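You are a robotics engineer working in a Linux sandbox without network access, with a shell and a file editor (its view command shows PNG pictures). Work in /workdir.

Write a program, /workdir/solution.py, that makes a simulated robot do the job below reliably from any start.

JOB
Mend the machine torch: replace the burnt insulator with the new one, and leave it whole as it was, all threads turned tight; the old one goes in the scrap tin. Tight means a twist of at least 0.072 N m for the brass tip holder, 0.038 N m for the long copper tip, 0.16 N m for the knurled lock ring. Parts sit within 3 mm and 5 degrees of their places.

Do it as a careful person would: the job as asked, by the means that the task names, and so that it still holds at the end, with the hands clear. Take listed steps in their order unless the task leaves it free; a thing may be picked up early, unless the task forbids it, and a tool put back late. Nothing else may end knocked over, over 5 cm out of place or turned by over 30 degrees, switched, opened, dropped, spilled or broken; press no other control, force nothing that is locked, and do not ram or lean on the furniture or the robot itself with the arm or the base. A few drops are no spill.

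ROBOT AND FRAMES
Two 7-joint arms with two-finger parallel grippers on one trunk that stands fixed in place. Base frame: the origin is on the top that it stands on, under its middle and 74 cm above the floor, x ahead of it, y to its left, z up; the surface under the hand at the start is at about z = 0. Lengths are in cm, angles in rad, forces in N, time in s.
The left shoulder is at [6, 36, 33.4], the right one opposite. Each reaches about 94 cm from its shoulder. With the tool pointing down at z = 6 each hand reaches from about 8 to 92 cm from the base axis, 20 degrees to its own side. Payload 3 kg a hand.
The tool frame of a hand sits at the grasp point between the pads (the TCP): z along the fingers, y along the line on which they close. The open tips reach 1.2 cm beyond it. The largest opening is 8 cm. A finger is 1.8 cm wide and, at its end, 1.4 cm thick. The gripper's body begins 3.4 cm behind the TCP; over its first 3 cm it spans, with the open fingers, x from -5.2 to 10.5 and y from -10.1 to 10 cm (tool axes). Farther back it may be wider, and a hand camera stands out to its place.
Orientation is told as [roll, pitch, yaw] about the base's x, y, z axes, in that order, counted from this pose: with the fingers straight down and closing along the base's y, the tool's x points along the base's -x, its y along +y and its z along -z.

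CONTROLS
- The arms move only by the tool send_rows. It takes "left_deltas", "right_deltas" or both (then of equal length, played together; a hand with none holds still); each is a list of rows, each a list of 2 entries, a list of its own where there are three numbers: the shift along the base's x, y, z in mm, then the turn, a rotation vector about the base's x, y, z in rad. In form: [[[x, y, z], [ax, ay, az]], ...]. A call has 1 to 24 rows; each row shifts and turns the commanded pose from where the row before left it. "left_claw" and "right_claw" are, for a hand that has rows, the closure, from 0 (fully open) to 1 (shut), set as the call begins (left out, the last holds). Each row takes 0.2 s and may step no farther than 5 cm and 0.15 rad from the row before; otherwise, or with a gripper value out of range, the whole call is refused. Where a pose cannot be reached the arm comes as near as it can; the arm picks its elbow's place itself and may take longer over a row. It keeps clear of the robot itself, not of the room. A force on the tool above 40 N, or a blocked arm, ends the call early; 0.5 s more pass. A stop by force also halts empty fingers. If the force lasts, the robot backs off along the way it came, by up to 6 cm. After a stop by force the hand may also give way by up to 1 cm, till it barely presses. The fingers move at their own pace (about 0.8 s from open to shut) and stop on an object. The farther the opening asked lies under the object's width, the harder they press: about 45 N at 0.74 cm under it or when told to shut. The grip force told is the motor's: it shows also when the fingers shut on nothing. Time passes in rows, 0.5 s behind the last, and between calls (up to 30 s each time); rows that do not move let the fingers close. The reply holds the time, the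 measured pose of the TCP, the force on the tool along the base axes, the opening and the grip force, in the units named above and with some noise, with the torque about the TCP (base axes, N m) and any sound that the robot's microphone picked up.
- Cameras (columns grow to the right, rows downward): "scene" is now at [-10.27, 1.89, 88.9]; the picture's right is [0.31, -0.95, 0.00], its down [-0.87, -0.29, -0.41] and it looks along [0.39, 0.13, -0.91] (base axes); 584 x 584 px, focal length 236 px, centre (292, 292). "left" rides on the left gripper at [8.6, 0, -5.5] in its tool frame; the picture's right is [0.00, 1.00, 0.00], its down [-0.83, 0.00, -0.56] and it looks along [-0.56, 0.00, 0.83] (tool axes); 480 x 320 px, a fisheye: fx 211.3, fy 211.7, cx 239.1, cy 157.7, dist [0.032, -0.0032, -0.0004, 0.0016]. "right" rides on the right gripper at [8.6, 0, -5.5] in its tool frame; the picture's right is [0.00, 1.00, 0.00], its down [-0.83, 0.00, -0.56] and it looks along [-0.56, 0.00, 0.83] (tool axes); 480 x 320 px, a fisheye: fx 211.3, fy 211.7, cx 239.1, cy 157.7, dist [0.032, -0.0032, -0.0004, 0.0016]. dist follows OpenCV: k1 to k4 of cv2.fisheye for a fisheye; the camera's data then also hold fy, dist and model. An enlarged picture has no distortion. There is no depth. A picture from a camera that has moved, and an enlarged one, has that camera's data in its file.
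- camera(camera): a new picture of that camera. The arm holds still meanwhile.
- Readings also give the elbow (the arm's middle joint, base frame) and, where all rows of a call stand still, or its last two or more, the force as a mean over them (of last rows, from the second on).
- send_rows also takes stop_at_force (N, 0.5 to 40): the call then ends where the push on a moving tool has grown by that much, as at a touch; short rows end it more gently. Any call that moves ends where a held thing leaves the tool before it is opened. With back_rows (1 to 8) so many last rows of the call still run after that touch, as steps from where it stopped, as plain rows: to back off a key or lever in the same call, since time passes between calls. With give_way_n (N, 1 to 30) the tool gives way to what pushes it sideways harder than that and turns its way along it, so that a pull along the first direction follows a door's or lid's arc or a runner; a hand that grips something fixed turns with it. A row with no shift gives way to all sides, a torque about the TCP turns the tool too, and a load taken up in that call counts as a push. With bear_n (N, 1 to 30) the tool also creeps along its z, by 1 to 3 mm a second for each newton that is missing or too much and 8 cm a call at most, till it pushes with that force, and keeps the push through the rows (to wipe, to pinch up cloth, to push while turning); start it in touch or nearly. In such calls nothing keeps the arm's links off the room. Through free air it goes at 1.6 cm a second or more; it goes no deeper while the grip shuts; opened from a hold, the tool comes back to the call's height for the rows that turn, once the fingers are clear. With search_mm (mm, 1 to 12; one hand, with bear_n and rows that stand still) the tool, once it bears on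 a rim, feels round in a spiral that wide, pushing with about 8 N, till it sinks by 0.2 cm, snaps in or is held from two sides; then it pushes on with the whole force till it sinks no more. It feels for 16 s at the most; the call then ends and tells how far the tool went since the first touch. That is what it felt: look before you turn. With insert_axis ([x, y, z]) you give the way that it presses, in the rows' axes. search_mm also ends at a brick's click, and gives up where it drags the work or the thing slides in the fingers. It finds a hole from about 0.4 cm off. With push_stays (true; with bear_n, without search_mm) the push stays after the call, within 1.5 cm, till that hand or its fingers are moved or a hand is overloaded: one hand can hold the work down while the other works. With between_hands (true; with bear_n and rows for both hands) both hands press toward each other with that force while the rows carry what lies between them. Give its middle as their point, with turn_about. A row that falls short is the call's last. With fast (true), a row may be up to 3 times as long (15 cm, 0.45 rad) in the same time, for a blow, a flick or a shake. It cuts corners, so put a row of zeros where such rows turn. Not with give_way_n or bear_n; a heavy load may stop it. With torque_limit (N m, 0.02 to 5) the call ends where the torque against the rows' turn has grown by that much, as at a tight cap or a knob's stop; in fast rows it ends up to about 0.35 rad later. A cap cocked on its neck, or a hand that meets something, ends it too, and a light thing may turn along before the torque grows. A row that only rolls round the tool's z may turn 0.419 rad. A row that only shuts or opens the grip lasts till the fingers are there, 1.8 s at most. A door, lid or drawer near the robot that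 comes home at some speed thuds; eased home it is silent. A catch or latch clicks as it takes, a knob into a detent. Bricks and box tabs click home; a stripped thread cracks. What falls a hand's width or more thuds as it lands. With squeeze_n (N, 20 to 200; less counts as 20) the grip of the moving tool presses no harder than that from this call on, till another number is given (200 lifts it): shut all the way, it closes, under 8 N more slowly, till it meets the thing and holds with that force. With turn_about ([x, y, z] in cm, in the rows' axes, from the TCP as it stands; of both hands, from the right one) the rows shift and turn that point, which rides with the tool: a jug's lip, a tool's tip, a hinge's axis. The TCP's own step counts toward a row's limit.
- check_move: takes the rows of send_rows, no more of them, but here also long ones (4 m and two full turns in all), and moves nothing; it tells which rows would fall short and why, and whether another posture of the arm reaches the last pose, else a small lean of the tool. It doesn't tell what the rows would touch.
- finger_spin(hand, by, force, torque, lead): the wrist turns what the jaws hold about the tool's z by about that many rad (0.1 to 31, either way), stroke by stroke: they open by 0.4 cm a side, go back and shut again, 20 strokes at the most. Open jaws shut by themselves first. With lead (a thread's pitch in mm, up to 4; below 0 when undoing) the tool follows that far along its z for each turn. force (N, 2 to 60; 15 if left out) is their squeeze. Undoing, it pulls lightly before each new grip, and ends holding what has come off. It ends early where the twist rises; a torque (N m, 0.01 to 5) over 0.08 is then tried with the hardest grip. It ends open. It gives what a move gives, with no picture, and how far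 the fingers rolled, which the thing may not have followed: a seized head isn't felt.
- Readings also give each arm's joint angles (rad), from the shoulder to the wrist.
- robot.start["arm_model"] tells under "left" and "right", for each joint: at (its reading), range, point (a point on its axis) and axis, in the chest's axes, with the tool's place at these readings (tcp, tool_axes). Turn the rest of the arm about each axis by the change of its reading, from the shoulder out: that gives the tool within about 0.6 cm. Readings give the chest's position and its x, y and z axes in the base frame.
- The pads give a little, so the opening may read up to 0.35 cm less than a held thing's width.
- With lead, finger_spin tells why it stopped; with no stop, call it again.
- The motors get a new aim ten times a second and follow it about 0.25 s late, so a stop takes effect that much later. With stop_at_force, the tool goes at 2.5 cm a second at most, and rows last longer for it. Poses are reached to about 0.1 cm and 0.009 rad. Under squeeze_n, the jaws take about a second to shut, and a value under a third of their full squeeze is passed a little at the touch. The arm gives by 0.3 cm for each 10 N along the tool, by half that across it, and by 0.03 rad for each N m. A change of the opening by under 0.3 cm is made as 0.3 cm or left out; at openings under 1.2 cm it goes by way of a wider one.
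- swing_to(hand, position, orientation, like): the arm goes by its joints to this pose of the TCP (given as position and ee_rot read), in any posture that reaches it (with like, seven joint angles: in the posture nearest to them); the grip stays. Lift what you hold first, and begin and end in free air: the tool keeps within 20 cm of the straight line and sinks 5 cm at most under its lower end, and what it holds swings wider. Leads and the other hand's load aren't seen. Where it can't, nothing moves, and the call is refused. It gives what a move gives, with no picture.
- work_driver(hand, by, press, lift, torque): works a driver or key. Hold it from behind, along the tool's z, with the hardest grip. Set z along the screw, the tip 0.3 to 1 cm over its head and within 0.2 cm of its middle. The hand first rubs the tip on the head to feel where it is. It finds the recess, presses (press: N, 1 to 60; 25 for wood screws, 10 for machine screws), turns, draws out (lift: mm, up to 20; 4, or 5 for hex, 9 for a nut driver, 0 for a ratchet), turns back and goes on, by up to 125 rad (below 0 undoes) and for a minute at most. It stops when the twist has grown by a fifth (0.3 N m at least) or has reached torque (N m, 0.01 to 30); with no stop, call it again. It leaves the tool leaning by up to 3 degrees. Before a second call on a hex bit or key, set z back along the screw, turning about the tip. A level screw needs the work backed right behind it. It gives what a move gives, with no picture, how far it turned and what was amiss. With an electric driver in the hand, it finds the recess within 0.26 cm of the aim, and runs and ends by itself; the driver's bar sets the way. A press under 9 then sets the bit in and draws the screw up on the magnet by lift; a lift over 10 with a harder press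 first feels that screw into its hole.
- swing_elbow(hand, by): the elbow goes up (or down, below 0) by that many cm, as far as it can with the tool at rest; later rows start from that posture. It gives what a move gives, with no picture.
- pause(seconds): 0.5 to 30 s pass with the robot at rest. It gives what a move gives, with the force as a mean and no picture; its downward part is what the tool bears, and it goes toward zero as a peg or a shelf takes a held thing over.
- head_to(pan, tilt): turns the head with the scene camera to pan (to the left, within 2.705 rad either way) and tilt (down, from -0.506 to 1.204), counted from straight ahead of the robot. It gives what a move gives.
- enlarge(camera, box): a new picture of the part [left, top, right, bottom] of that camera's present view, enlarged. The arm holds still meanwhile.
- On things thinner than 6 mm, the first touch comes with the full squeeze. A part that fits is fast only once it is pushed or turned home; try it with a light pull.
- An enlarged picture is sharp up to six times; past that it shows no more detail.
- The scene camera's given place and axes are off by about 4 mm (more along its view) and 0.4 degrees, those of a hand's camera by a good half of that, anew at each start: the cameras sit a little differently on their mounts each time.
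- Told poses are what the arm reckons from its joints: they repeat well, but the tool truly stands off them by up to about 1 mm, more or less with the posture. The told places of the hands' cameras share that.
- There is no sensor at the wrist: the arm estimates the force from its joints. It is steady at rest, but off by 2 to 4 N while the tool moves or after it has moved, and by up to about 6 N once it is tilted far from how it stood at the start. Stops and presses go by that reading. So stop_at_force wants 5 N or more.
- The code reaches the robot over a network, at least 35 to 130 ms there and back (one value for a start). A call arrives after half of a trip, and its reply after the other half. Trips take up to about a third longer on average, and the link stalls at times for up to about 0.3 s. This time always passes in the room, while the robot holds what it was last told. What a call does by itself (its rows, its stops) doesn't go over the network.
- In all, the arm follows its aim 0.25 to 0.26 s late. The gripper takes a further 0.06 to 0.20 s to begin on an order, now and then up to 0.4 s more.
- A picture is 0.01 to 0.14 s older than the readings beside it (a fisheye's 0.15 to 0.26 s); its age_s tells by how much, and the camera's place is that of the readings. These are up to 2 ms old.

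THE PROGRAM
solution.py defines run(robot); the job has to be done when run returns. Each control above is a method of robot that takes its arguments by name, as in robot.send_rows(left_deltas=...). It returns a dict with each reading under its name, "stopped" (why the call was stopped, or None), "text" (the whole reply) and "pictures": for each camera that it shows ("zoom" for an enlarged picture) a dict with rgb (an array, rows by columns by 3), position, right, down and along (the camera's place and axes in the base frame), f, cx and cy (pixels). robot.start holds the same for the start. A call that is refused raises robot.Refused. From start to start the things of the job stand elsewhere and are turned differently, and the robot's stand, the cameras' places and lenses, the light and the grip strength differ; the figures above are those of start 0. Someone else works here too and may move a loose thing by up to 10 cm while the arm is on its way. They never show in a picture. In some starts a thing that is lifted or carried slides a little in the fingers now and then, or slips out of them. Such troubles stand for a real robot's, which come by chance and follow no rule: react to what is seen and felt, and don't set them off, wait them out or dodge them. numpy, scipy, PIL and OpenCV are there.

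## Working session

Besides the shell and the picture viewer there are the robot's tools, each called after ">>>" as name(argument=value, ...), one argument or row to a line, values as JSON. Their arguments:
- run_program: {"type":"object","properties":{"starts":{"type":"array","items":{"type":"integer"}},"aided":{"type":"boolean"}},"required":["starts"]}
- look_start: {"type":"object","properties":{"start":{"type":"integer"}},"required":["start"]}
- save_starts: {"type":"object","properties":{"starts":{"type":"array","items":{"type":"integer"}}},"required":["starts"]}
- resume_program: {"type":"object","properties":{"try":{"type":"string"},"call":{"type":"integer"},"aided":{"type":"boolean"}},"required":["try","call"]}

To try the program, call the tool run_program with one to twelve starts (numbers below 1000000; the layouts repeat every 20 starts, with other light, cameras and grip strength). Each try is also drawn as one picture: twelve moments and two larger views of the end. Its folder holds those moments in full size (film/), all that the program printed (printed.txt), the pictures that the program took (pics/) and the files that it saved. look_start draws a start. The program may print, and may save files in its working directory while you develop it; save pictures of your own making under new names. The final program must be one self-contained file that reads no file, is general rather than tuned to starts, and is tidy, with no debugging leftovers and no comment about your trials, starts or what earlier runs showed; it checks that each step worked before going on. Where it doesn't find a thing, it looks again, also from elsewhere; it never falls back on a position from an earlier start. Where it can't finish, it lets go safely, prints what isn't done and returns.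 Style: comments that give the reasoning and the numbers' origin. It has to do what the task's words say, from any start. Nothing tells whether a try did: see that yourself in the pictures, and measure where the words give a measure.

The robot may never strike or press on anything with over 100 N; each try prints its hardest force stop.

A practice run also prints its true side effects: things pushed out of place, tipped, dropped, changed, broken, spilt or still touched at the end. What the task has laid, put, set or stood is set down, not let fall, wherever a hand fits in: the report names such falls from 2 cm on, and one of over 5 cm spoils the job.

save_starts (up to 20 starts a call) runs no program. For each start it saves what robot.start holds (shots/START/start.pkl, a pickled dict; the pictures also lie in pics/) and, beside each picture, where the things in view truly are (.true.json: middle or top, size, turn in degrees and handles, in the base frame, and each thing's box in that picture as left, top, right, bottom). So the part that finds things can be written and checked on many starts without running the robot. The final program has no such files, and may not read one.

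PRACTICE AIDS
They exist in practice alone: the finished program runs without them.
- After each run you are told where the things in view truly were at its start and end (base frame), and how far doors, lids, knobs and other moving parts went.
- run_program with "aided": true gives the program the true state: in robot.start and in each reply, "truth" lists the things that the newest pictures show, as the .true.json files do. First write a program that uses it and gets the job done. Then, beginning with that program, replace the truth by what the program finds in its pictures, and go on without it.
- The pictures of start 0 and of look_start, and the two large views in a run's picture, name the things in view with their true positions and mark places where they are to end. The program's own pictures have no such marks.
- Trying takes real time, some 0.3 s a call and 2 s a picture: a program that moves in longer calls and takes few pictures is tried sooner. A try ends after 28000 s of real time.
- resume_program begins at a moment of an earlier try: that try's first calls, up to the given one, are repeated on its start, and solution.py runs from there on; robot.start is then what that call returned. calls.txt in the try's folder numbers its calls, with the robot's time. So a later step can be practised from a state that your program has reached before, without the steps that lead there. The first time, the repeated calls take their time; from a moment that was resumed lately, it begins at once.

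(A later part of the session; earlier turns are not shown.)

>>> run_program(
  starts=[1,4,16],
  aided=true,
)

```text
start 1: the program ran to its end; ended at 679 s after 268 calls; force stops 0; side effects: none; picture: runs/016_start1/film.png
truly, at the start (base frame, cm): new insulator middle [40.5, -11.5, 0.5], turned 62.0 degrees; long copper nozzle middle [32.0, -12.0, 9.8], turned -90.0 degrees; long copper tip middle [32.0, -12.0, 12.5], turned -90.0 degrees; knurled lock ring middle [32.0, -12.0, 5.4], turned -90.0 degrees; scrap tin top [44.1, 7.6, 0.4], turned -56.0 degrees; torch leaflet middle [56.8, -24.0, 13.3], turned -96.0 degrees; scrap tin middle [44.1, 7.6, 1.5], turned -56.0 degrees
truly, at the end (base frame, cm): new insulator middle [32.0, -12.0, 7.5], turned 30.0 degrees; gas diffuser middle [32.0, -12.0, 8.8], turned -79.0 degrees; long copper nozzle middle [32.0, -12.0, 9.8], turned -137.0 degrees; brass tip holder middle [32.0, -12.0, 10.7], turned -87.0 degrees; long copper tip middle [32.0, -12.0, 12.5], turned -87.0 degrees; knurled lock ring middle [32.0, -12.0, 5.4], turned -24.0 degrees; burnt insulator middle [44.1, 7.6, 0.9], turned -28.0 degrees; scrap tin top [44.1, 7.6, 0.4], turned -56.0 degrees; torch leaflet middle [56.8, -24.0, 13.3], turned -96.0 degrees; mug middle [66.0, 36.0, 4.8], turned 50.0 degrees

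start 4: the program ran to its end; ended at 299 s after 110 calls; force stops 0; side effects: tr diffuser is still touched; picture: runs/016_start4/film.png
truly, at the start (base frame, cm): new insulator middle [16.3, 5.0, 0.5], turned 64.0 degrees; long copper nozzle middle [32.0, 8.0, 9.8], turned -90.0 degrees; long copper tip middle [32.0, 8.0, 12.5], turned -90.0 degrees; knurled lock ring middle [32.0, 8.0, 5.4], turned -90.0 degrees; scrap tin top [26.5, 26.5, 0.4], turned -70.0 degrees; torch leaflet middle [55.2, 3.8, 13.3], turned -93.0 degrees; mug middle [66.0, 56.0, 4.8], turned 50.0 degrees; scrap tin middle [26.5, 26.5, 1.5], turned -70.0 degrees
truly, at the end (base frame, cm): new insulator middle [16.3, 5.0, 0.5], turned 64.0 degrees; gas diffuser middle [16.0, 21.3, 12.6], turned -178.0 degrees; long copper nozzle middle [32.0, -7.0, 4.4], turned -90.0 degrees; brass tip holder middle [17.0, 13.9, 1.1], turned 139.0 degrees; long copper tip middle [17.0, 13.9, 3.0], turned 139.0 degrees; knurled lock ring middle [32.0, -7.0, 0.9], turned 24.0 degrees; burnt insulator middle [32.0, 8.0, 7.5], turned -90.0 degrees; scrap tin top [26.5, 26.5, 0.4], turned -70.0 degrees; scrap tin middle [26.5, 26.5, 1.5], turned -70.0 degrees; mug middle [66.0, 56.0, 4.8], turned 50.0 degrees; torch leaflet middle [55.2, 3.8, 13.3], turned -93.0 degrees
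GiveUp the right arm did not get to [15.  22.   3.4]: None

start 16: the program ran to its end; ended at 302 s after 110 calls; force stops 0; side effects: tr diffuser is still touched; picture: runs/016_start16/film.png
truly, at the start (base frame, cm): new insulator middle [25.2, -22.7, 0.5], turned -105.0 degrees; long copper nozzle middle [32.0, -12.0, 9.8], turned -90.0 degrees; long copper tip middle [32.0, -12.0, 12.5], turned -90.0 degrees; knurled lock ring middle [32.0, -12.0, 5.4], turned -90.0 degrees; scrap tin top [21.8, 13.0, 0.4], turned -90.0 degrees; torch leaflet middle [51.7, -3.9, 13.3], turned -89.0 degrees
truly, at the end (base frame, cm): new insulator middle [25.2, -22.7, 0.5], turned -105.0 degrees; gas diffuser middle [17.8, -26.0, 9.9], turned 126.0 degrees; long copper nozzle middle [16.9, -10.0, 4.4], turned -90.0 degrees; brass tip holder middle [34.1, 2.9, 1.1], turned 150.0 degrees; long copper tip middle [34.1, 2.9, 3.0], turned 150.0 degrees; knurled lock ring middle [16.9, -10.0, 0.9], turned 16.0 degrees; burnt insulator middle [32.0, -12.0, 7.5], turned -90.0 degrees; scrap tin top [21.8, 13.0, 0.4], turned -90.0 degrees; torch leaflet middle [51.7, -3.9, 13.3], turned -89.0 degrees; scrap tin middle [21.8, 13.0, 1.5], turned -90.0 degrees
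GiveUp the left arm did not get to [ 18.  -26.    3.4]: None
```

```bash
cd /workdir; ls runs | tail -3; for r in $(ls runs | tail -3); do echo $r; grep '^#' runs/$r/log.txt | tr '\n' ';'; echo; done
```

```text
016_start1
016_start16
016_start4
016_start1
# STEP survey;# STEP undo_ring;# psi [-27.  93.];# STEP s_nozzle_off;# yaw -1.07 room 3.1;# STEP undo_holder;# yaw 0.0 room 2.4;# STEP s_rings_off;# yaw 0.2 room 2.9;# yaw 0.04 room 1.2;# STEP s_rings_on;# yaw -0.52 room 1.5;# offset [ 0.04 -0.14] hold 1.46;# yaw -1.07 room 3.5;# offset [-0.01 -0.04] hold 1.51;# STEP do_holder;# yaw -2.19 room 3.1;# offset [0.05 0.06] hold 1.49;# STEP s_nozzle_on;# yaw -0.25 room 5.1;# offset [-0.02  0.02] hold 5.87;# STEP do_ring;# psi [-27.  93.];# STEP finish;
016_start16
# STEP survey;# STEP undo_ring;# psi [-27.  93.];# STEP s_nozzle_off;# yaw -1.07 room 3.1;# STEP undo_holder;# yaw 0.0 room 2.4;# STEP s_rings_off;# yaw -2.52 room 1.7;
016_start4
# STEP survey;# STEP undo_ring;# psi [-96.  24.];# STEP s_nozzle_off;# yaw 1.04 room 6.3;# STEP undo_holder;# yaw 3.99 room 3.0;# STEP s_rings_off;# yaw 2.37 room 2.0;
```

```bash
cd /workdir && ls && cat dev/job.py && cat dev/wrap.py && cat solution.py && cat dev/lg.sh
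```

```text
dev
pics
runs
shots
solution.py
start0
import numpy as np
from scipy.spatial.transform import Rotation

UP = np.array([0.0, 0.0, 1.0])
TURN = 2 * np.pi
DOWN_AXES = np.diag([-1.0, 1.0, -1.0])


class GiveUp(Exception):
    pass


def wrap(a):
    return (a + np.pi) % TURN - np.pi


def tool_axes(yaw, pitch=0.0):
    return Rotation.from_euler("yz", [pitch, yaw]).as_matrix() @ DOWN_AXES


def at(xy, z):
    return np.array([xy[0], xy[1], z], float)


class Arm:
    def __init__(self, robot, side):
        self.robot, self.side = robot, side
        self.sign = 1 if side == "left" else -1
        self.base = np.array(robot.start["arm_model"][side]["point"][0][:2])
        self.read(robot.start)
        self.yaw = 0.0
        self.opening = 8.0
        self.sync()

    def read(self, reply):
        s = self.side
        self.reply = reply
        self.pos = np.array(reply[s + "_position"])
        self.axes = Rotation.from_euler("xyz", reply[s + "_ee_rot"]).as_matrix() @ DOWN_AXES
        self.force = np.array(reply[s + "_contact_force"])
        self.torque = np.array(reply[s + "_torque"])
        self.width = reply[s + "_width"]
        self.joints = reply[s + "_joint angles"]
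        return reply

    def sync(self, near=None):
        self.aim, self.aim_axes = self.pos.copy(), self.axes.copy()
        y = self.axes[:, 1]
        near = self.yaw if near is None else near
        self.yaw = near + wrap(np.arctan2(-y[0], y[1]) - near)
        z = Rotation.from_euler("z", -self.yaw).apply(self.axes[:, 2])
        self.pitch = np.arctan2(-z[0], -z[2])

    def heading(self, xy):
        d = np.asarray(xy)[:2] - self.base
        return np.arctan2(d[1], d[0])

    def reach(self, xy):
        return np.linalg.norm(np.asarray(xy)[:2] - self.base)

    def yaw_range(self, xy, margin=0.3):
        lo, hi = (-3.65, 2.08) if self.sign > 0 else (-2.08, 3.65)
        return self.heading(xy) + lo + margin, self.heading(xy) + hi - margin

    def line(self, a, b, step=4.0, turn=0.14):
        """poses from a to b (x,y,z,yaw,pitch)"""
        a, b = np.asarray(a, float), np.asarray(b, float)
        n = max(1, int(np.ceil(max(np.linalg.norm(b[:3] - a[:3]) / step, np.linalg.norm(b[3:] - a[3:]) / turn))))
        return [a + (b - a) * k / n for k in range(1, n + 1)]

    @property
    def pose(self):
        return np.r_[self.aim, self.yaw, self.pitch]

    def rows(self, poses):
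        p, R, rows = self.aim.copy(), self.aim_axes.copy(), []
        for q in poses:
            shift = np.round((q[:3] - p) * 10, 1)
            turn = np.round(Rotation.from_matrix(tool_axes(q[3], q[4]) @ R.T).as_rotvec(), 3)
            if np.abs(turn).max() < 0.0015:
                turn *= 0
            p, R = p + shift / 10, Rotation.from_rotvec(turn).as_matrix() @ R
            rows.append([shift.tolist(), turn.tolist()])
        return rows, p, R

    def play(self, poses, opening=None, **options):
        if opening is not None:
            self.opening = opening
        for k in range(0, len(poses), 24):
            part = poses[k:k + 24]
            rows, p, R = self.rows(part)
            reply = self.read(self.robot.send_rows(**{self.side + "_deltas": rows, self.side + "_claw": 1 - self.opening / 8}, **options))
            off = np.linalg.norm(self.pos - p) > 1.0 or Rotation.from_matrix(self.axes @ R.T).magnitude() > 0.08
            if reply["stopped"] or off:
                near = min(part, key=lambda q: np.linalg.norm(q[:3] - self.pos) + 10 * Rotation.from_matrix(tool_axes(q[3], q[4]) @ self.axes.T).magnitude())
                self.sync(near[3])
                return False
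            self.aim, self.aim_axes, self.yaw, self.pitch = p, R, part[-1][3], part[-1][4]
        return True

    def move(self, pos=None, yaw=None, pitch=None, step=4.0, rest=0, opening=None, **options):
        goal = np.r_[self.aim if pos is None else pos, self.yaw if yaw is None else yaw, self.pitch if pitch is None else pitch]
        poses = self.line(self.pose, goal, step)
        return self.play(poses + [goal] * rest, opening, **options)

    def grip(self, opening, squeeze=25):
        self.play([self.pose], opening, squeeze_n=squeeze)
        return self.width

    def travel(self, goal, yaw, height, pitch=0.0, step=4.0, opening=None):
        a = self.pose
        z = max(height, a[2], goal[2])
        stops = [np.r_[a[:2], z, a[3:]], np.r_[goal[:2], z, yaw, pitch], np.r_[goal, yaw, pitch]]
        poses = []
        for b in stops:
            if np.abs(b - a).max() > 0.02:
                poses += self.line(a, b, step) + [b]
                a = b
        if not self.play(poses or [a], opening):
            raise GiveUp(f"the {self.side} arm did not get to {np.round(goal, 1)}: {self.reply['stopped']}")

    def roll(self, by):
        n = int(np.ceil(abs(by) / 0.4))
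        return [self.pose + [0, 0, 0, by * k / n, 0] for k in range(1, n + 1)]

    def can(self, poses):
        reply = self.robot.check_move(**{self.side + "_deltas": self.rows(poses)[0]})
        return "fall short" not in reply["text"]


def box_points(lo, hi, gap=1.0):
    axes = [np.linspace(a, b, int(np.ceil((b - a) / gap)) + 1) for a, b in zip(lo, hi)]
    grid = np.stack(np.meshgrid(*axes), -1).reshape(-1, 3)
    return grid[(np.isclose(grid, lo) | np.isclose(grid, hi)).any(1)]


BODY = np.vstack([box_points([-1.9, -10.3, -6], [1.9, 10.3, -3.6]), box_points([-2.8, -10.5, -11], [2.8, 10.5, -6], 2),
                  box_points([-5.3, -2, -8.6], [-3, 2, -4.8]), box_points([7.5, -1.3, -8.6], [11, 1.3, -5.3]),
                  box_points([-4.5, -4.5, -27], [4.5, 4.5, -11], 2.5)])


def hand_points(opening):
    w = opening / 2
    finger = np.vstack([box_points([-0.9, w, -0.8], [0.9, w + 1.4, 1.2], 0.7), box_points([-1.1, w + 0.8, -3.6], [1.1, w + 2.6, -1.6])])
    return np.vstack([BODY, finger, finger * [1, -1, 1]])


def post(xy, radius, top):
    xy = np.array(xy[:2], float)
    return lambda p: np.maximum(np.linalg.norm(p[..., :2] - xy, axis=-1) - radius, p[..., 2] - top)


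def local(p, xy, yaw):
    d = p[..., :2] - np.asarray(xy)[:2]
    return d @ [np.cos(yaw), np.sin(yaw)], d @ [-np.sin(yaw), np.cos(yaw)]


def block(xy, yaw, half, top):
    def distance(p):
        a, b = local(p, xy, yaw)
        return np.maximum(np.maximum(np.abs(a) - half[0], np.abs(b) - half[1]), p[..., 2] - top)
    return distance


def tray(xy, yaw):
    def distance(p):
        a, b = local(p, xy, yaw)
        return np.maximum(np.abs(np.maximum(np.abs(a) - 5.7, np.abs(b) - 4.7)) - 0.3, p[..., 2] - 3.0)
    return distance


def easel(foot, yaw):
    def distance(p):
        a, b = local(p, foot, yaw)
        return np.max([np.abs(a) - 21, 0.467 * p[..., 2] - 0.884 * b, p[..., 2] - 26.5, b - 19.3], 0)
    return distance


class Part:
    def __init__(self, name, key, radius, height, hold, width, seat):
        self.name, self.key, self.radius, self.height, self.hold, self.width, self.seat = name, key, radius, height, hold, width, seat


NOZZLE = Part("nozzle", "noz", 1.95, 8.8, 5.9, 2.65, 5.4)
HOLDER = Part("tip holder", "hol", 0.92, 4.4, 1.5, 1.58, 9.6)
DIFFUSER = Part("gas diffuser", "dif", 1.0, 1.6, 1.45, 1.92, 8.0)
OLD = Part("burnt insulator", "old", 1.0, 1.0, 1.4, 1.9, 7.0)
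NEW = Part("new insulator", "new", 1.0, 1.0, 1.4, 1.9, 7.0)
SLANT = np.radians(50)


class Job:
    def __init__(self, robot):
        self.robot = robot
        self.left, self.right = Arm(robot, "left"), Arm(robot, "right")
        self.places = {}
        self.stack = 14.2
        self.active = None

    def snap(self, arm, P, half, tag):
        import pickle, lib
        c0 = self.robot.start["pictures"][arm.side]
        c = dict(c0)
        c["position"] = arm.pos + arm.axes @ [8.6, 0, -5.5]
        for k, v in (("right", [0, 1, 0]), ("down", [-0.828, 0, -0.561]), ("along", [-0.561, 0, 0.828])):
            c[k] = arm.axes @ v
        u, v = lib.project(c, P)
        u, v = np.clip(u, half, 480 - half), np.clip(v, half, 320 - half)
        r = self.robot.enlarge(camera=arm.side, box=[int(u - half), int(v - half), int(u + half), int(v + half)])
        pickle.dump((r["pictures"]["zoom"], arm.pos, arm.axes, arm.width, dict(self.robot.truth)), open(f"v{self.robot.n:03d}_{tag}.pkl", "wb"))

    def true(self, key):
        return np.array(self.robot.truth[key]["centre"])

    def obstacles(self, skip=()):
        things = {"mast": post([0, 0], 5, 9), "bracket": block([0, 0], 0, [7.5, 3], 12), "pole": post([-1, 0], 3, 90),
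                  "left base": post(self.left.base - [3, 0], 11, 40), "right base": post(self.right.base - [3, 0], 11, 40),
                  "plate": block(self.torch, 0, [4.5, 6], 1.2), "block": block(self.torch, 0, [3.0, 2.6], 2.7),
                  "torch": post(self.torch, 1.9, self.stack), "leaflet": easel(*self.leaflet), "tin": tray(*self.tin)}
        for part, xy in self.places.items():
            things[part.name] = post(xy, part.radius, part.height)
        return [f for name, f in things.items() if name not in skip]

    def clearance(self, pose, opening, skip=()):
        points = pose[:3] + hand_points(opening) @ tool_axes(*pose[3:]).T
        return min(f(points).min() for f in self.obstacles(skip))

    def best_yaw(self, arm, pos, opening, skip=(), prefer=None):
        lo, hi = arm.yaw_range(pos)
        prefer = arm.yaw if prefer is None else prefer
        yaws = np.r_[np.clip(prefer, lo, hi), np.arange(lo, hi, 0.13)]
        room = np.array([self.clearance(np.r_[pos, y, 0], opening, skip) for y in yaws])
        k = np.argmax(np.minimum(room, 2.5) - 0.25 * np.abs(yaws - prefer))
        self.robot.note("yaw", round(yaws[k], 2), "room", round(room[k], 1))
        return yaws[k]

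    def rest(self, arm):
        arm.travel([44, 43 * arm.sign, 38], 0.0, 38)

    def use(self, arm):
        if self.active is not arm:
            if self.active is not None:
                self.active.move(at(self.active.aim, max(self.active.aim[2], 24)))
                self.rest(self.active)
            self.active = arm
        return arm

    def arm_for(self, *spots):
        fit = lambda arm: min(min(arm.reach(s), 108 - arm.reach(s)) for s in spots)
        return self.main if fit(self.main) > 33 else max((self.left, self.right), key=fit)

    def survey(self):
        import pickle
        self.rest(self.right)
        arm = self.use(self.left)
        for k, y in enumerate((2, -14)):
            arm.travel([24, y, 36], 0.0, 36)
            r = self.robot.camera(camera="left")
            pickle.dump((r["pictures"]["left"], arm.pos, arm.axes, arm.width, dict(self.robot.truth)), open(f"v{self.robot.n:03d}_survey{k}.pkl", "wb"))
        t = self.robot.truth
        self.torch = self.true("noz")[:2]
        yaw = np.radians(t["leaf"]["yaw"])
        self.leaflet = self.true("leaf")[:2] - 9.65 * np.array([-np.sin(yaw), np.cos(yaw)]), yaw
        self.tin = self.true("tin")[:2], np.radians(t["tin"]["yaw"])
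        self.places[NEW] = self.true("new")[:2]
        self.main = max((self.left, self.right), key=lambda a: a.reach(self.torch) + 6 * (a is self.left))
        arm = self.use(self.main)
        az = arm.heading(self.torch)
        arm.travel(at(self.torch, 26), az, 26, opening=8)
        self.snap(arm, at(self.torch, 8), 60, "cal")
        for k in (1.5, -0.3, -2.0):
            arm.travel(at(self.torch, 17), az + arm.sign * k, 17)
            self.snap(arm, at(self.torch, 14), 40, "cal")

    def ring_pose(self, psi, z):
        yaw = psi - self.main.sign * np.pi
        return np.r_[at(self.torch, z) - 0.3 * tool_axes(yaw, SLANT)[:, 2], yaw, SLANT]

    def sweep(self, a, b, z0, z1):
        n = int(np.ceil(abs(b - a) / 0.145))
        return [self.ring_pose(a + (b - a) * k / n, z0 + (z1 - z0) * k / n) for k in range(1, n + 1)]

    def reach_ring(self, z, undo):
        arm = self.use(self.main)
        az = arm.heading(self.torch)
        psis = az + arm.sign * np.radians(np.arange(165, 34, -5))
        free = [p for p in psis if self.clearance(self.ring_pose(p, 5.4), 5.0, ("torch", "plate", "block")) > 2.0]
        free = free[-25:]
        arm.travel(at(self.torch, 18), az, 18, opening=5.0)
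        over = self.ring_pose(free[0], 18)
        if not arm.play(arm.line(arm.pose, over)):
            raise GiveUp("slant")
        while len(free) > 6 and not arm.can([self.ring_pose(free[0], 5.4)] + [self.ring_pose(p, 5.4) for p in free[2::2] + free[-1:]]):
            free = free[:-2]
        a, b = sorted((free[0], free[-1]))
        self.robot.note("psi", np.degrees([a, b]).round())
        self.psi = free[0]
        if not arm.play(arm.line(arm.pose, self.ring_pose(free[0], z), 1.5), stop_at_force=15):
            raise GiveUp("ring approach")
        a, b = (a, b) if undo else (b, a)
        if a != self.psi:
            arm.play(self.sweep(self.psi, a, z, z))
        return arm, a, b

    def leave_ring(self, arm):
        arm.grip(5.0)
        psi = arm.yaw + arm.sign * np.pi
        z = arm.aim[2] - 0.19
        poses = self.sweep(psi, self.psi, z, z) if abs(psi - self.psi) > 0.01 else []
        arm.play(poses + arm.line(self.ring_pose(self.psi, z), self.ring_pose(self.psi, 18), 2.5))
        arm.move(at(self.torch, 18), arm.heading(self.torch), 0.0)

    def undo_ring(self):
        z = 5.4
        arm, a, b = self.reach_ring(z, True)
        turned = 0
        while True:
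            rise = 0.15 * (b - a) / TURN
            arm.play([arm.pose] + self.sweep(a, b, z, z + rise), 0, squeeze_n=22)
            z, turned = min(z + rise, 6.35), turned + b - a
            if turned > 5.7 * TURN:
                before, pose = arm.pos[2], arm.pose
                arm.play([pose + [0, 0, 0.3, 0, 0]] * 2)
                free = arm.pos[2] - before > 0.17
                arm.play([pose])
                if free:
                    break
            if turned > 9 * TURN:
                raise GiveUp("ring")
            arm.play([arm.pose] + self.sweep(b, a, z, z), 4.8)
        self.leave_ring(arm)

    def do_ring(self):
        z = 6.3
        arm, a, b = self.reach_ring(z, False)
        turned = 0
        while turned < 7.2 * TURN:
            sink = 0.15 * (a - b) / TURN
            arm.play([arm.pose] + self.sweep(a, b, z - 0.1, z - 0.1 - sink), 0, squeeze_n=20, **({"torque_limit": 0.4} if turned > 5 * TURN else {}))
            if arm.reply["stopped"]:
                arm.play([arm.pose] * 3)
                arm.grip(4.8)
                arm.play([arm.pose] * 3)
                break
            z, turned = max(z - sink, 5.45), turned + a - b
            arm.play([arm.pose] + self.sweep(b, a, z, z), 4.8)
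        self.leave_ring(arm)

    def parking(self, arm, part):
        grid = np.stack(np.meshgrid(np.arange(12, 48.0), np.arange(-32, 32.0), [0.0]), -1).reshape(-1, 3)
        room = np.min([f(grid) for f in self.obstacles()] + [block(*self.tin, [6, 5], 3)(grid)], 0)
        tall = [post(self.torch, 0, 99)] + [post(xy, 0, 99) for p, xy in self.places.items() if p is NOZZLE or part is NOZZLE]
        apart = np.min([f(grid) for f in tall], 0)
        reach = np.linalg.norm(grid[:, :2] - arm.base, axis=1)
        score = np.minimum(room, 8) + np.minimum(apart, 15) + np.minimum(reach - 36, 0) + np.minimum(66 - reach, 0) - 0.1 * post(self.torch, 0, 99)(grid)
        return grid[np.argmax(score), :2]

    def height(self, part):
        return self.stack + 1.2 + part.hold + (1.0 if part is NOZZLE else 0)

    def set_down(self, arm, part, xy, floor=0.0):
        goal = at(xy, floor + part.hold)
        yaw = self.best_yaw(arm, goal, part.width + 1.4)
        arm.travel(goal + [0, 0, 2.0 + 0.9 * (part is NOZZLE)], yaw, self.height(part), step=3)
        self.snap(arm, arm.pos, 50, "held_" + part.key)
        arm.move(goal - [0, 0, 0.5], step=0.3, stop_at_force=6)
        arm.grip(part.width + 1.4)
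        self.places[part] = np.array(xy)
        arm.move(at(xy, part.height + 4))

    def lift_off(self, arm, part, top):
        goal = at(self.torch, part.seat + part.hold)
        arm.travel(at(self.torch, self.stack + 2), arm.yaw, self.stack + 2.5, opening=part.width + 1.4)
        arm.move(goal, step=1.5, rest=1)
        arm.grip(0, 22)
        self.stack = top
        arm.move(at(self.torch, self.height(part)), step=1.5)
        self.snap(arm, arm.pos, 50, "off_" + part.key)

    def undo_holder(self):
        arm = self.use(self.main)
        lo, hi = arm.yaw_range(self.torch, 0.5)
        start = np.ceil(lo / (np.pi / 3)) * np.pi / 3
        start = start if start + 4.19 < hi + 0.3 else lo
        z = HOLDER.seat + HOLDER.hold
        arm.travel(at(self.torch, 16), start, 16, opening=2.9)
        self.snap(arm, at(self.torch, 11), 50, "stack")
        arm.move(at(self.torch, z), step=1.5, rest=1)
        for k in range(12):
            arm.grip(0, 22)
            z += 0.083
            arm.aim_pose = None
            up = np.r_[at(self.torch, z), arm.yaw, 0]
            arm.play([up] + [p + np.r_[up[:3] - p[:3], 0, 0] for p in arm.roll(4.19)])
            if k >= 6:
                before, pose = arm.pos[2], arm.pose
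                arm.play([pose + [0, 0, 0.3, 0, 0]] * 2)
                if arm.pos[2] - before > 0.17:
                    break
                arm.play([pose])
            arm.play([arm.pose] + arm.roll(-4.19), 2.9)
        self.stack = 10.5
        arm.move(at(self.torch, self.height(HOLDER)), step=1)
        self.snap(arm, arm.pos, 50, "off_hol")
        self.set_down(arm, HOLDER, self.parking(arm, HOLDER))

    def pick(self, arm, part):
        for k in range(3):
            xy = self.places[part]
            yaw = self.best_yaw(arm, at(xy, part.hold), part.width + 1.6, (part.name,))
            arm.travel(at(xy, part.height + 8), yaw, self.stack + 3, opening=part.width + 1.6)
            self.snap(arm, at(xy, part.height / 2), 50, "see_" + part.key)
            self.robot.camera(camera=arm.side)
            self.places[part] = self.true(part.key)[:2]
            if np.linalg.norm(self.places[part] - xy) < 1:
                break
            self.robot.note("MOVED", part.key)
        xy = self.places.pop(part)
        arm.move(at(xy, part.height + 2.5), rest=1)
        self.snap(arm, at(xy, part.height / 2), 50, "near_" + part.key)
        arm.move(at(xy, part.hold), step=1.5, rest=1)
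        arm.grip(0, 22)

    def put_on(self, arm, part, yaw=None, seat=None):
        over = self.stack + 0.8 + part.hold + 0.9 * (part is NOZZLE)
        arm.travel(at(self.torch, over), arm.heading(self.torch) if yaw is None else yaw, self.height(part), step=3)
        self.snap(arm, arm.pos + [0, 0, -part.hold / 2], 55, "on_" + part.key)
        t = self.robot.truth[part.key]
        if abs(arm.width - part.width) > 0.3:
            raise GiveUp("dropped " + part.name)
        off = np.array(t["centre"][:2]) - arm.pos[:2]
        hold = arm.pos[2] - t["foot_top_z"][0]
        self.robot.note("offset", off.round(2), "hold", round(hold, 2))
        xy = self.torch - off
        arm.move(at(xy, arm.aim[2]), rest=1)
        arm.move(at(xy, (seat or part.seat) + hold - 0.1), step=0.5, stop_at_force=14)
        return xy

    def do_holder(self):
        arm = self.use(self.main)
        self.pick(arm, HOLDER)
        lo, hi = arm.yaw_range(self.torch, 0.5)
        self.put_on(arm, HOLDER, hi, 10.15)
        self.stack = 14.0
        z = 10.15 + HOLDER.hold
        arm.play(arm.roll(-4.19))
        for k in range(6):
            z -= 0.083
            arm.grip(2.9)
            arm.move(at(self.torch, z))
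            arm.play(arm.roll(4.19))
            arm.grip(0, 20)
            arm.play(arm.roll(-4.19))
        arm.grip(2.9)
        arm.move(at(self.torch, HOLDER.seat + HOLDER.hold))
        arm.play(arm.roll(4.19))
        for k in range(3):
            r = arm.read(self.robot.finger_spin(hand=arm.side, by=4, force=20, torque=0.13))
            if "stopped" in r["text"]:
                break
        self.resync(arm)
        arm.move(at(self.torch, 13.25), rest=1, opening=2.6)
        r = arm.read(self.robot.finger_spin(hand=arm.side, by=2, force=20, torque=0.065))
        self.resync(arm)
        arm.move(at(self.torch, 17), opening=3)

    def resync(self, arm):
        arm.sync(arm.heading(arm.pos) + arm.sign * arm.joints[6])

    def s_nozzle_off(self):
        arm = self.use(self.main)
        self.lift_off(arm, NOZZLE, 14.0)
        self.set_down(arm, NOZZLE, self.parking(arm, NOZZLE))

    def s_rings_off(self):
        arm = self.use(self.main)
        self.lift_off(arm, DIFFUSER, 10.5)
        self.set_down(arm, DIFFUSER, self.parking(arm, DIFFUSER))
        arm = self.use(self.arm_for(self.torch, self.tin[0]))
        arm.travel(at(self.torch, 16), arm.heading(self.torch), 16)
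        self.lift_off(arm, OLD, 10.5)
        arm.travel(at(self.tin[0], 14), arm.heading(self.tin[0]), 14, step=3)
        self.snap(arm, at(self.tin[0], 1), 90, "tin")
        if np.linalg.norm(self.true("tin")[:2] - self.tin[0]) > 1:
            self.robot.note("MOVED tin")
        self.tin = self.true("tin")[:2], np.radians(self.robot.truth["tin"]["yaw"])
        self.set_down(arm, OLD, self.tin[0], 0.4)

    def s_rings_on(self):
        for part in (NEW, DIFFUSER):
            arm = self.use(self.arm_for(self.torch, self.places[part]))
            self.pick(arm, part)
            self.put_on(arm, part)
            arm.grip(3.2)
            arm.move(at(arm.aim, 14))
            self.snap(arm, at(self.torch, 8), 45, "check_" + part.key)

    def s_nozzle_on(self):
        arm = self.use(self.main)
        self.pick(arm, NOZZLE)
        self.put_on(arm, NOZZLE)
        arm.grip(4.2)
        self.stack = 14.2
        arm.move(at(arm.aim, 18))
        self.snap(arm, at(self.torch, 9), 55, "check_noz")

    def finish(self):
        self.snap(self.main, at(self.torch, 9), 55, "check_end")
        self.rest(self.main)

    STEPS = ["survey", "undo_ring", "s_nozzle_off", "undo_holder", "s_rings_off", "s_rings_on", "do_holder", "s_nozzle_on", "do_ring", "finish"]
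import pickle, time, numpy as np
SKIP=('left_','right_','chest','head','time_s','left joints','right joints','taken')
SHORT={'new insulator':'new','gas diffuser':'dif','long copper nozzle':'noz','brass tip holder':'hol','long copper tip':'tip','knurled lock ring':'ring','burnt insulator':'old','scrap tin':'tin','torch leaflet':'leaf','mug':'mug'}
class Proxy:
    def __init__(s,robot,n=0):
        s._r=robot; s.start=robot.start; s.Refused=robot.Refused; s.n=n; s.f=open('log.txt','w'); s.truth={}; s._truth(robot.start)
    def _truth(s,r):
        out=[]
        for t in r.get('truth') or []:
            if 'centre' in t:
                k=SHORT.get(t['name'],t['name']); o=s.truth.get(k)
                if o is None or (o['centre'],o['yaw'],o['tilt'])!=(t['centre'],t['yaw'],t['tilt']): out.append(f"{k}{t['centre']} y{t['yaw']:.0f} t{t['tilt']}")
                s.truth[k]=t
        return ' '.join(out).replace(', ',',')
    def note(s,*a): print('#',*a,file=s.f,flush=True)
    def __getattr__(s,name):
        def call(**kw):
            r=getattr(s._r,name)(**kw); s.n+=1
            h='left' if 'left_deltas' in kw or kw.get('hand')=='left' or kw.get('camera')=='left' else 'right'
            o={k:(round(v,2) if isinstance(v,float) else v) for k,v in kw.items() if not k.endswith(('_deltas','_claw')) and k not in('hand','like')}
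            line=f"{s.n} {name[:6]} {h[0]}"
            if h+'_position' in r and name not in('camera','enlarge','check_move'):
                f=lambda k:str(r[h+k]).replace(', ',',')
                line+=f" t{r['time_s']} p{f('_position')} e{f('_ee_rot')} F{f('_contact_force')} T{f('_torque')} w{r[h+'_width']} g{r[h+'_finger_force']}"
            ex=[l[:160] for l in r['text'].split('\n') if not l.startswith(SKIP) and name!='enlarge']
            print(line,' '.join(f'{k}={v}' for k,v in o.items()),'|'.join(ex),s._truth(r),file=s.f,flush=True)
            return r
        return call
import sys; sys.path.insert(0,'/workdir/dev')
from job import *
from wrap import Proxy
def run(robot):
    robot=Proxy(robot)
    job=Job(robot)
    try:
        for s in job.STEPS:
            robot.note('STEP',s); getattr(job,s)()
    except GiveUp as e: print('GiveUp',e)
#!/bin/bash
# compact log view: lg.sh RUNPREFIX [keepT]
cd /workdir/runs/$1*/
if [ -z "$2" ]; then X='s/ T\[[^]]*\]//'; else X='s/zzzz//'; fi
grep -vE '^[0-9]+ (camera|enlarg|check_) [lr] +(camera|box|$)' log.txt | sed -E "s/ e\[[^,]*,[^,]*,([^]]*)\]/ y\1/; $X; s/send_r //; s/stopped in row ([0-9]+) \([a-z]* hand\): (.{0,42}).{0,88}/STOP\1:\2/; s/squeeze_n=[0-9]*//; s/ tip\[[^]]*\] y[-0-9]* t[0-9]*//; s/  +/ /g" | cut -c1-230
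```

```bash
cd /workdir && ls runs && ls runs/016_start1 | head -60 && dev/lg.sh 016_start1 T | sed -n '/STEP do_holder/,$p'
```

```text
002_start0
003_start7
004_start10
005_start0
006_start0
007_start0
008_start0
009_start0
010_start0
011_start2
012_start0
013_start0
014_start0
015_start0
016_start1
016_start16
016_start4
calls.txt
film
film.png
log.txt
pics
printed.txt
solution.py
v003_survey0.pkl
v005_survey1.pkl
v007_cal.pkl
v009_cal.pkl
v011_cal.pkl
v013_cal.pkl
v067_off_noz.pkl
v069_held_noz.pkl
v075_stack.pkl
v099_off_hol.pkl
v101_held_hol.pkl
v109_off_dif.pkl
v111_held_dif.pkl
v120_off_old.pkl
v122_tin.pkl
v124_held_old.pkl
v129_see_new.pkl
v132_near_new.pkl
v136_on_new.pkl
v141_check_new.pkl
v143_see_dif.pkl
v146_near_dif.pkl
v150_on_dif.pkl
v155_check_dif.pkl
v157_see_hol.pkl
v160_near_hol.pkl
v165_on_hol.pkl
v207_see_noz.pkl
v210_near_noz.pkl
v214_on_noz.pkl
v219_check_noz.pkl
v267_check_end.pkldev/lg.sh: line 3: cd: too many arguments
grep: log.txt: No such file or directory
```

```bash
cd /workdir && cat dev/lib.py && cat dev/mont.py && cat dev/kin.py
```

```text
import numpy as np, pickle
from scipy.spatial.transform import Rotation as Rot
R0=np.diag([-1.,1,-1])
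def Rz(a): return Rot.from_rotvec([0,0,a]).as_matrix()
def Ry(a): return Rot.from_rotvec([0,a,0]).as_matrix()
def Rx(a): return Rot.from_rotvec([a,0,0]).as_matrix()
def ori(yaw=0,pitch=0): return Rz(yaw)@Ry(pitch)@R0
class Arm:
    def __init__(s,robot,h):
        s.robot=robot; s.h=h; s.take(robot.start); s.cp=s.p.copy(); s.cR=s.R.copy()
    def take(s,r):
        h=s.h; s.r=r
        if h+'_position' in r:
            s.p=np.array(r[h+'_position']); s.R=Rot.from_euler('xyz',r[h+'_ee_rot']).as_matrix()@R0
            s.F=np.array(r[h+'_contact_force']); s.T=np.array(r[h+'_torque']); s.w=r[h+'_width']; s.q=r[h+'_joint angles']
        return r
    def log(s,tag=''):
        r=s.r;h=s.h
        extra=[l for l in r['text'].split('\n') if not l.startswith(('left_','right_','chest','head','time_s','left joints','right joints'))]
        print(f"{tag:10s} t={r['time_s']} p={r[h+'_position']} e={r[h+'_ee_rot']} F={r[h+'_contact_force']} T={r[h+'_torque']} w={s.w} g={r[h+'_finger_force']}", [l[:230] for l in extra] or '')
    def rows(s,rows,claw=None,**kw):
        out=[];e=np.zeros(3)
        for a,b in rows:
            a=np.array(a)+e; q=np.round(a,1); e=a-q; out.append([q,np.round(b,3)])
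        rows=out
        kw[s.h+'_deltas']=[[[float(x) for x in a],[float(x) for x in b]] for a,b in rows]
        if claw is not None: kw[s.h+'_claw']=float(claw)
        r=s.take(s.robot.send_rows(**kw))
        for a,b in rows:
            s.cp=s.cp+np.array(a)/10; s.cR=Rot.from_rotvec(b).as_matrix()@s.cR
        if r['stopped'] or any(k in kw for k in('bear_n','give_way_n','turn_about')): s.sync()
        return r
    def sync(s): s.cp=s.p.copy(); s.cR=s.R.copy()
    def go(s,p=None,R=None,claw=None,step=4.,turn=.14,hold=0,**kw):
        p=s.cp if p is None else np.array(p,float); R=s.cR if R is None else R
        d=p-s.cp; v=Rot.from_matrix(R@s.cR.T).as_rotvec()
        n=max(1,int(np.ceil(max(np.linalg.norm(d)/step,np.linalg.norm(v)/turn))))
        rows=[[d*10/n,v/n]]*n+[[np.zeros(3),np.zeros(3)]]*hold
        while rows:
            r=s.rows(rows[:24],claw,**kw); rows=rows[24:]
            if r['stopped']: break
        return r
    def grip(s,width,**kw):
        return s.rows([[np.zeros(3),np.zeros(3)]],1-width/8,**kw)
    def call(s,name,**kw):
        r=s.take(getattr(s.robot,name)(hand=s.h,**kw)); s.sync(); return r
    def pause(s,t=.5): return s.take(s.robot.pause(seconds=t))
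def project(c,P):
    d=np.asarray(P,float)-np.array(c['position']); x=d@np.array(c['right']);y=d@np.array(c['down']);z=d@np.array(c['along'])
    if c.get('model')=='fisheye':
        r=np.hypot(x,y); th=np.arctan2(r,z); k=c['dist']; td=th*(1+k[0]*th**2+k[1]*th**4+k[2]*th**6+k[3]*th**8)
        return np.stack([c['cx']+c['f']*td*x/np.maximum(r,1e-9),c['cy']+c['fy']*td*y/np.maximum(r,1e-9)],-1)
    return np.stack([c['cx']+c['f']*x/z,c['cy']+c.get('fy',c['f'])*y/z],-1)
def zoom(robot,cam,P,half):
    c=robot.camera(camera=cam)['pictures'][cam]; u,v=project(c,P)
    return robot.enlarge(camera=cam,box=[int(u-half),int(v-half),int(u+half),int(v+half)])
def truth(r,names=None):
    for t in r.get('truth',[]):
        if 'centre' in t and t['name'] not in('mug','torch leaflet','scrap tin') and (names is None or any(n in t['name'] for n in names.split(','))): print('     ',t['name'],t['centre'],t['yaw'],t['tilt'],t['foot_top_z'])
def slant(psi,th=50): return Rz(np.radians(psi)+np.pi)@Ry(np.radians(th))@R0
def eul(R): return Rot.from_matrix(R@R0.T).as_euler('xyz').tolist()
def arc(A,G,psi0,psi1,dz=0,claw=None,th=50,step=8,d=.3,**kw):
    n=int(np.ceil(abs(psi1-psi0)/step)); p=A.cp.copy(); R=A.cR.copy(); rows=[]
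    for k in range(1,n+1):
        Rk=slant(psi0+(psi1-psi0)*k/n,th); pk=np.array(G)+[0,0,dz*k/n]-d*Rk[:,2]
        rows.append([(pk-p)*10,Rot.from_matrix(Rk@R.T).as_rotvec()]); p,R=pk,Rk
    return A.rows(rows,claw,**kw)
def T1(r,name):
    for t in r.get('truth',[]):
        if t['name']==name and 'centre' in t: return t

def swing(A,p,R,like):
    from kin import ik
    q,ok=ik(A.h,np.array(p,float),R,like)
    A.call('swing_to',position=[float(x) for x in p],orientation=eul(R),like=q.tolist()); A.cp,A.cR=np.array(p,float),R.copy()
def snap(A,P,half,name):
    r=zoom(A.robot,A.h,P,half); pickle.dump((r['pictures']['zoom'],A.p,A.R,r.get('truth')),open(name+'.pkl','wb')); return r
import sys
from PIL import Image, ImageDraw
# usage: mont.py out cols scale files...
out,cols,sc=sys.argv[1],int(sys.argv[2]),float(sys.argv[3]); fs=sys.argv[4:]
ims=[Image.open(f).convert('RGB') for f in fs]
ims=[i.resize((int(i.width*sc),int(i.height*sc)),Image.LANCZOS) for i in ims]
w=max(i.width for i in ims);h=max(i.height for i in ims)
rows=(len(ims)+cols-1)//cols
W=Image.new('RGB',(w*cols,h*rows))
for k,(i,f) in enumerate(zip(ims,fs)):
    ImageDraw.Draw(i).text((3,3),f.split('/')[-1],fill=(255,255,0))
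    W.paste(i,((k%cols)*w,(k//cols)*h))
W.save(out)
import sys; sys.path.insert(0,'/workdir/dev')
from lib import *
S=pickle.load(open('/workdir/shots/0/start.pkl','rb'))
def rot(a,t):
    K=np.array([[0,-a[2],a[1]],[a[2],0,-a[0]],[-a[1],a[0],0]]); return np.eye(3)+np.sin(t)*K+(1-np.cos(t))*K@K
def fk(h,q):
    m=S['arm_model'][h]; R=np.eye(3); t=np.array(S['chest position'],float); P=[];A=[]
    for i in range(7):
        a=np.array(m['axis'][i]); a/=np.linalg.norm(a); p=np.array(m['point'][i])
        P.append(R@p+t); A.append(R@a)
        Q=rot(a,q[i]-m['at'][i]); t=t+R@(p-Q@p); R=R@Q
    return R@np.array(m['tcp'])+t, R@np.array(m['tool_axes']).T, np.array(P), np.array(A)
def ik(h,p,R,q,it=150,qref=None):
    rg=np.array(S['arm_model'][h]['range']); q=np.array(q,float)
    for _ in range(it):
        x,X,P,A=fk(h,q); e=np.r_[(p-x)/30,Rot.from_matrix(R@X.T).as_rotvec()]
        if np.abs(e).max()<2e-4: return q,True
        J=np.vstack([np.cross(A,x-P).T/30,A.T])
        W=np.diag(np.clip(np.minimum(q-rg[:,0],rg[:,1]-q)/.5,.02,1))
        dq=W@J.T@np.linalg.solve(J@W@J.T+1e-4*np.eye(6),e); dq*=min(1,.3/np.abs(dq).max())
        q=np.clip(q+dq,rg[:,0]+.03,rg[:,1]-.03)
    return q,False
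def slant(psi,th): return Rz(psi+np.pi)@Ry(th)@R0
if __name__=='__main__':
    print(slant(0,np.radians(50)).round(2))
    rng=np.random.default_rng(0)
    for T in ([27,-12],[32,-2],[32,8],[27,3]):
      for h in('right','left'):
        rg=np.array(S['arm_model'][h]['range']); out=[]
        for psi in range(-150,151,15):
            R=slant(np.radians(psi),np.radians(50)); best=None
            for k in range(8):
                q,ok=ik(h,np.array([*T,5.5]),R,np.array([.5,0,.3,2.5,0,.8,0])+rng.normal(size=7)*[.5,.4,.5,.2,1,.4,1.8],60)
                if ok:
                    P=fk(h,q)[2]; mg=np.minimum(q-rg[:,0],rg[:,1]-q).min()
                    if P[3][2]>45 and (best is None or mg>best[0]): best=(mg,q,P[4])
            if best: out.append(f"{psi}:{best[0]:.2f} q7={best[1][6]:.1f} w={best[2].round().astype(int).tolist()}")
        print(T,h,' | '.join(out))
```

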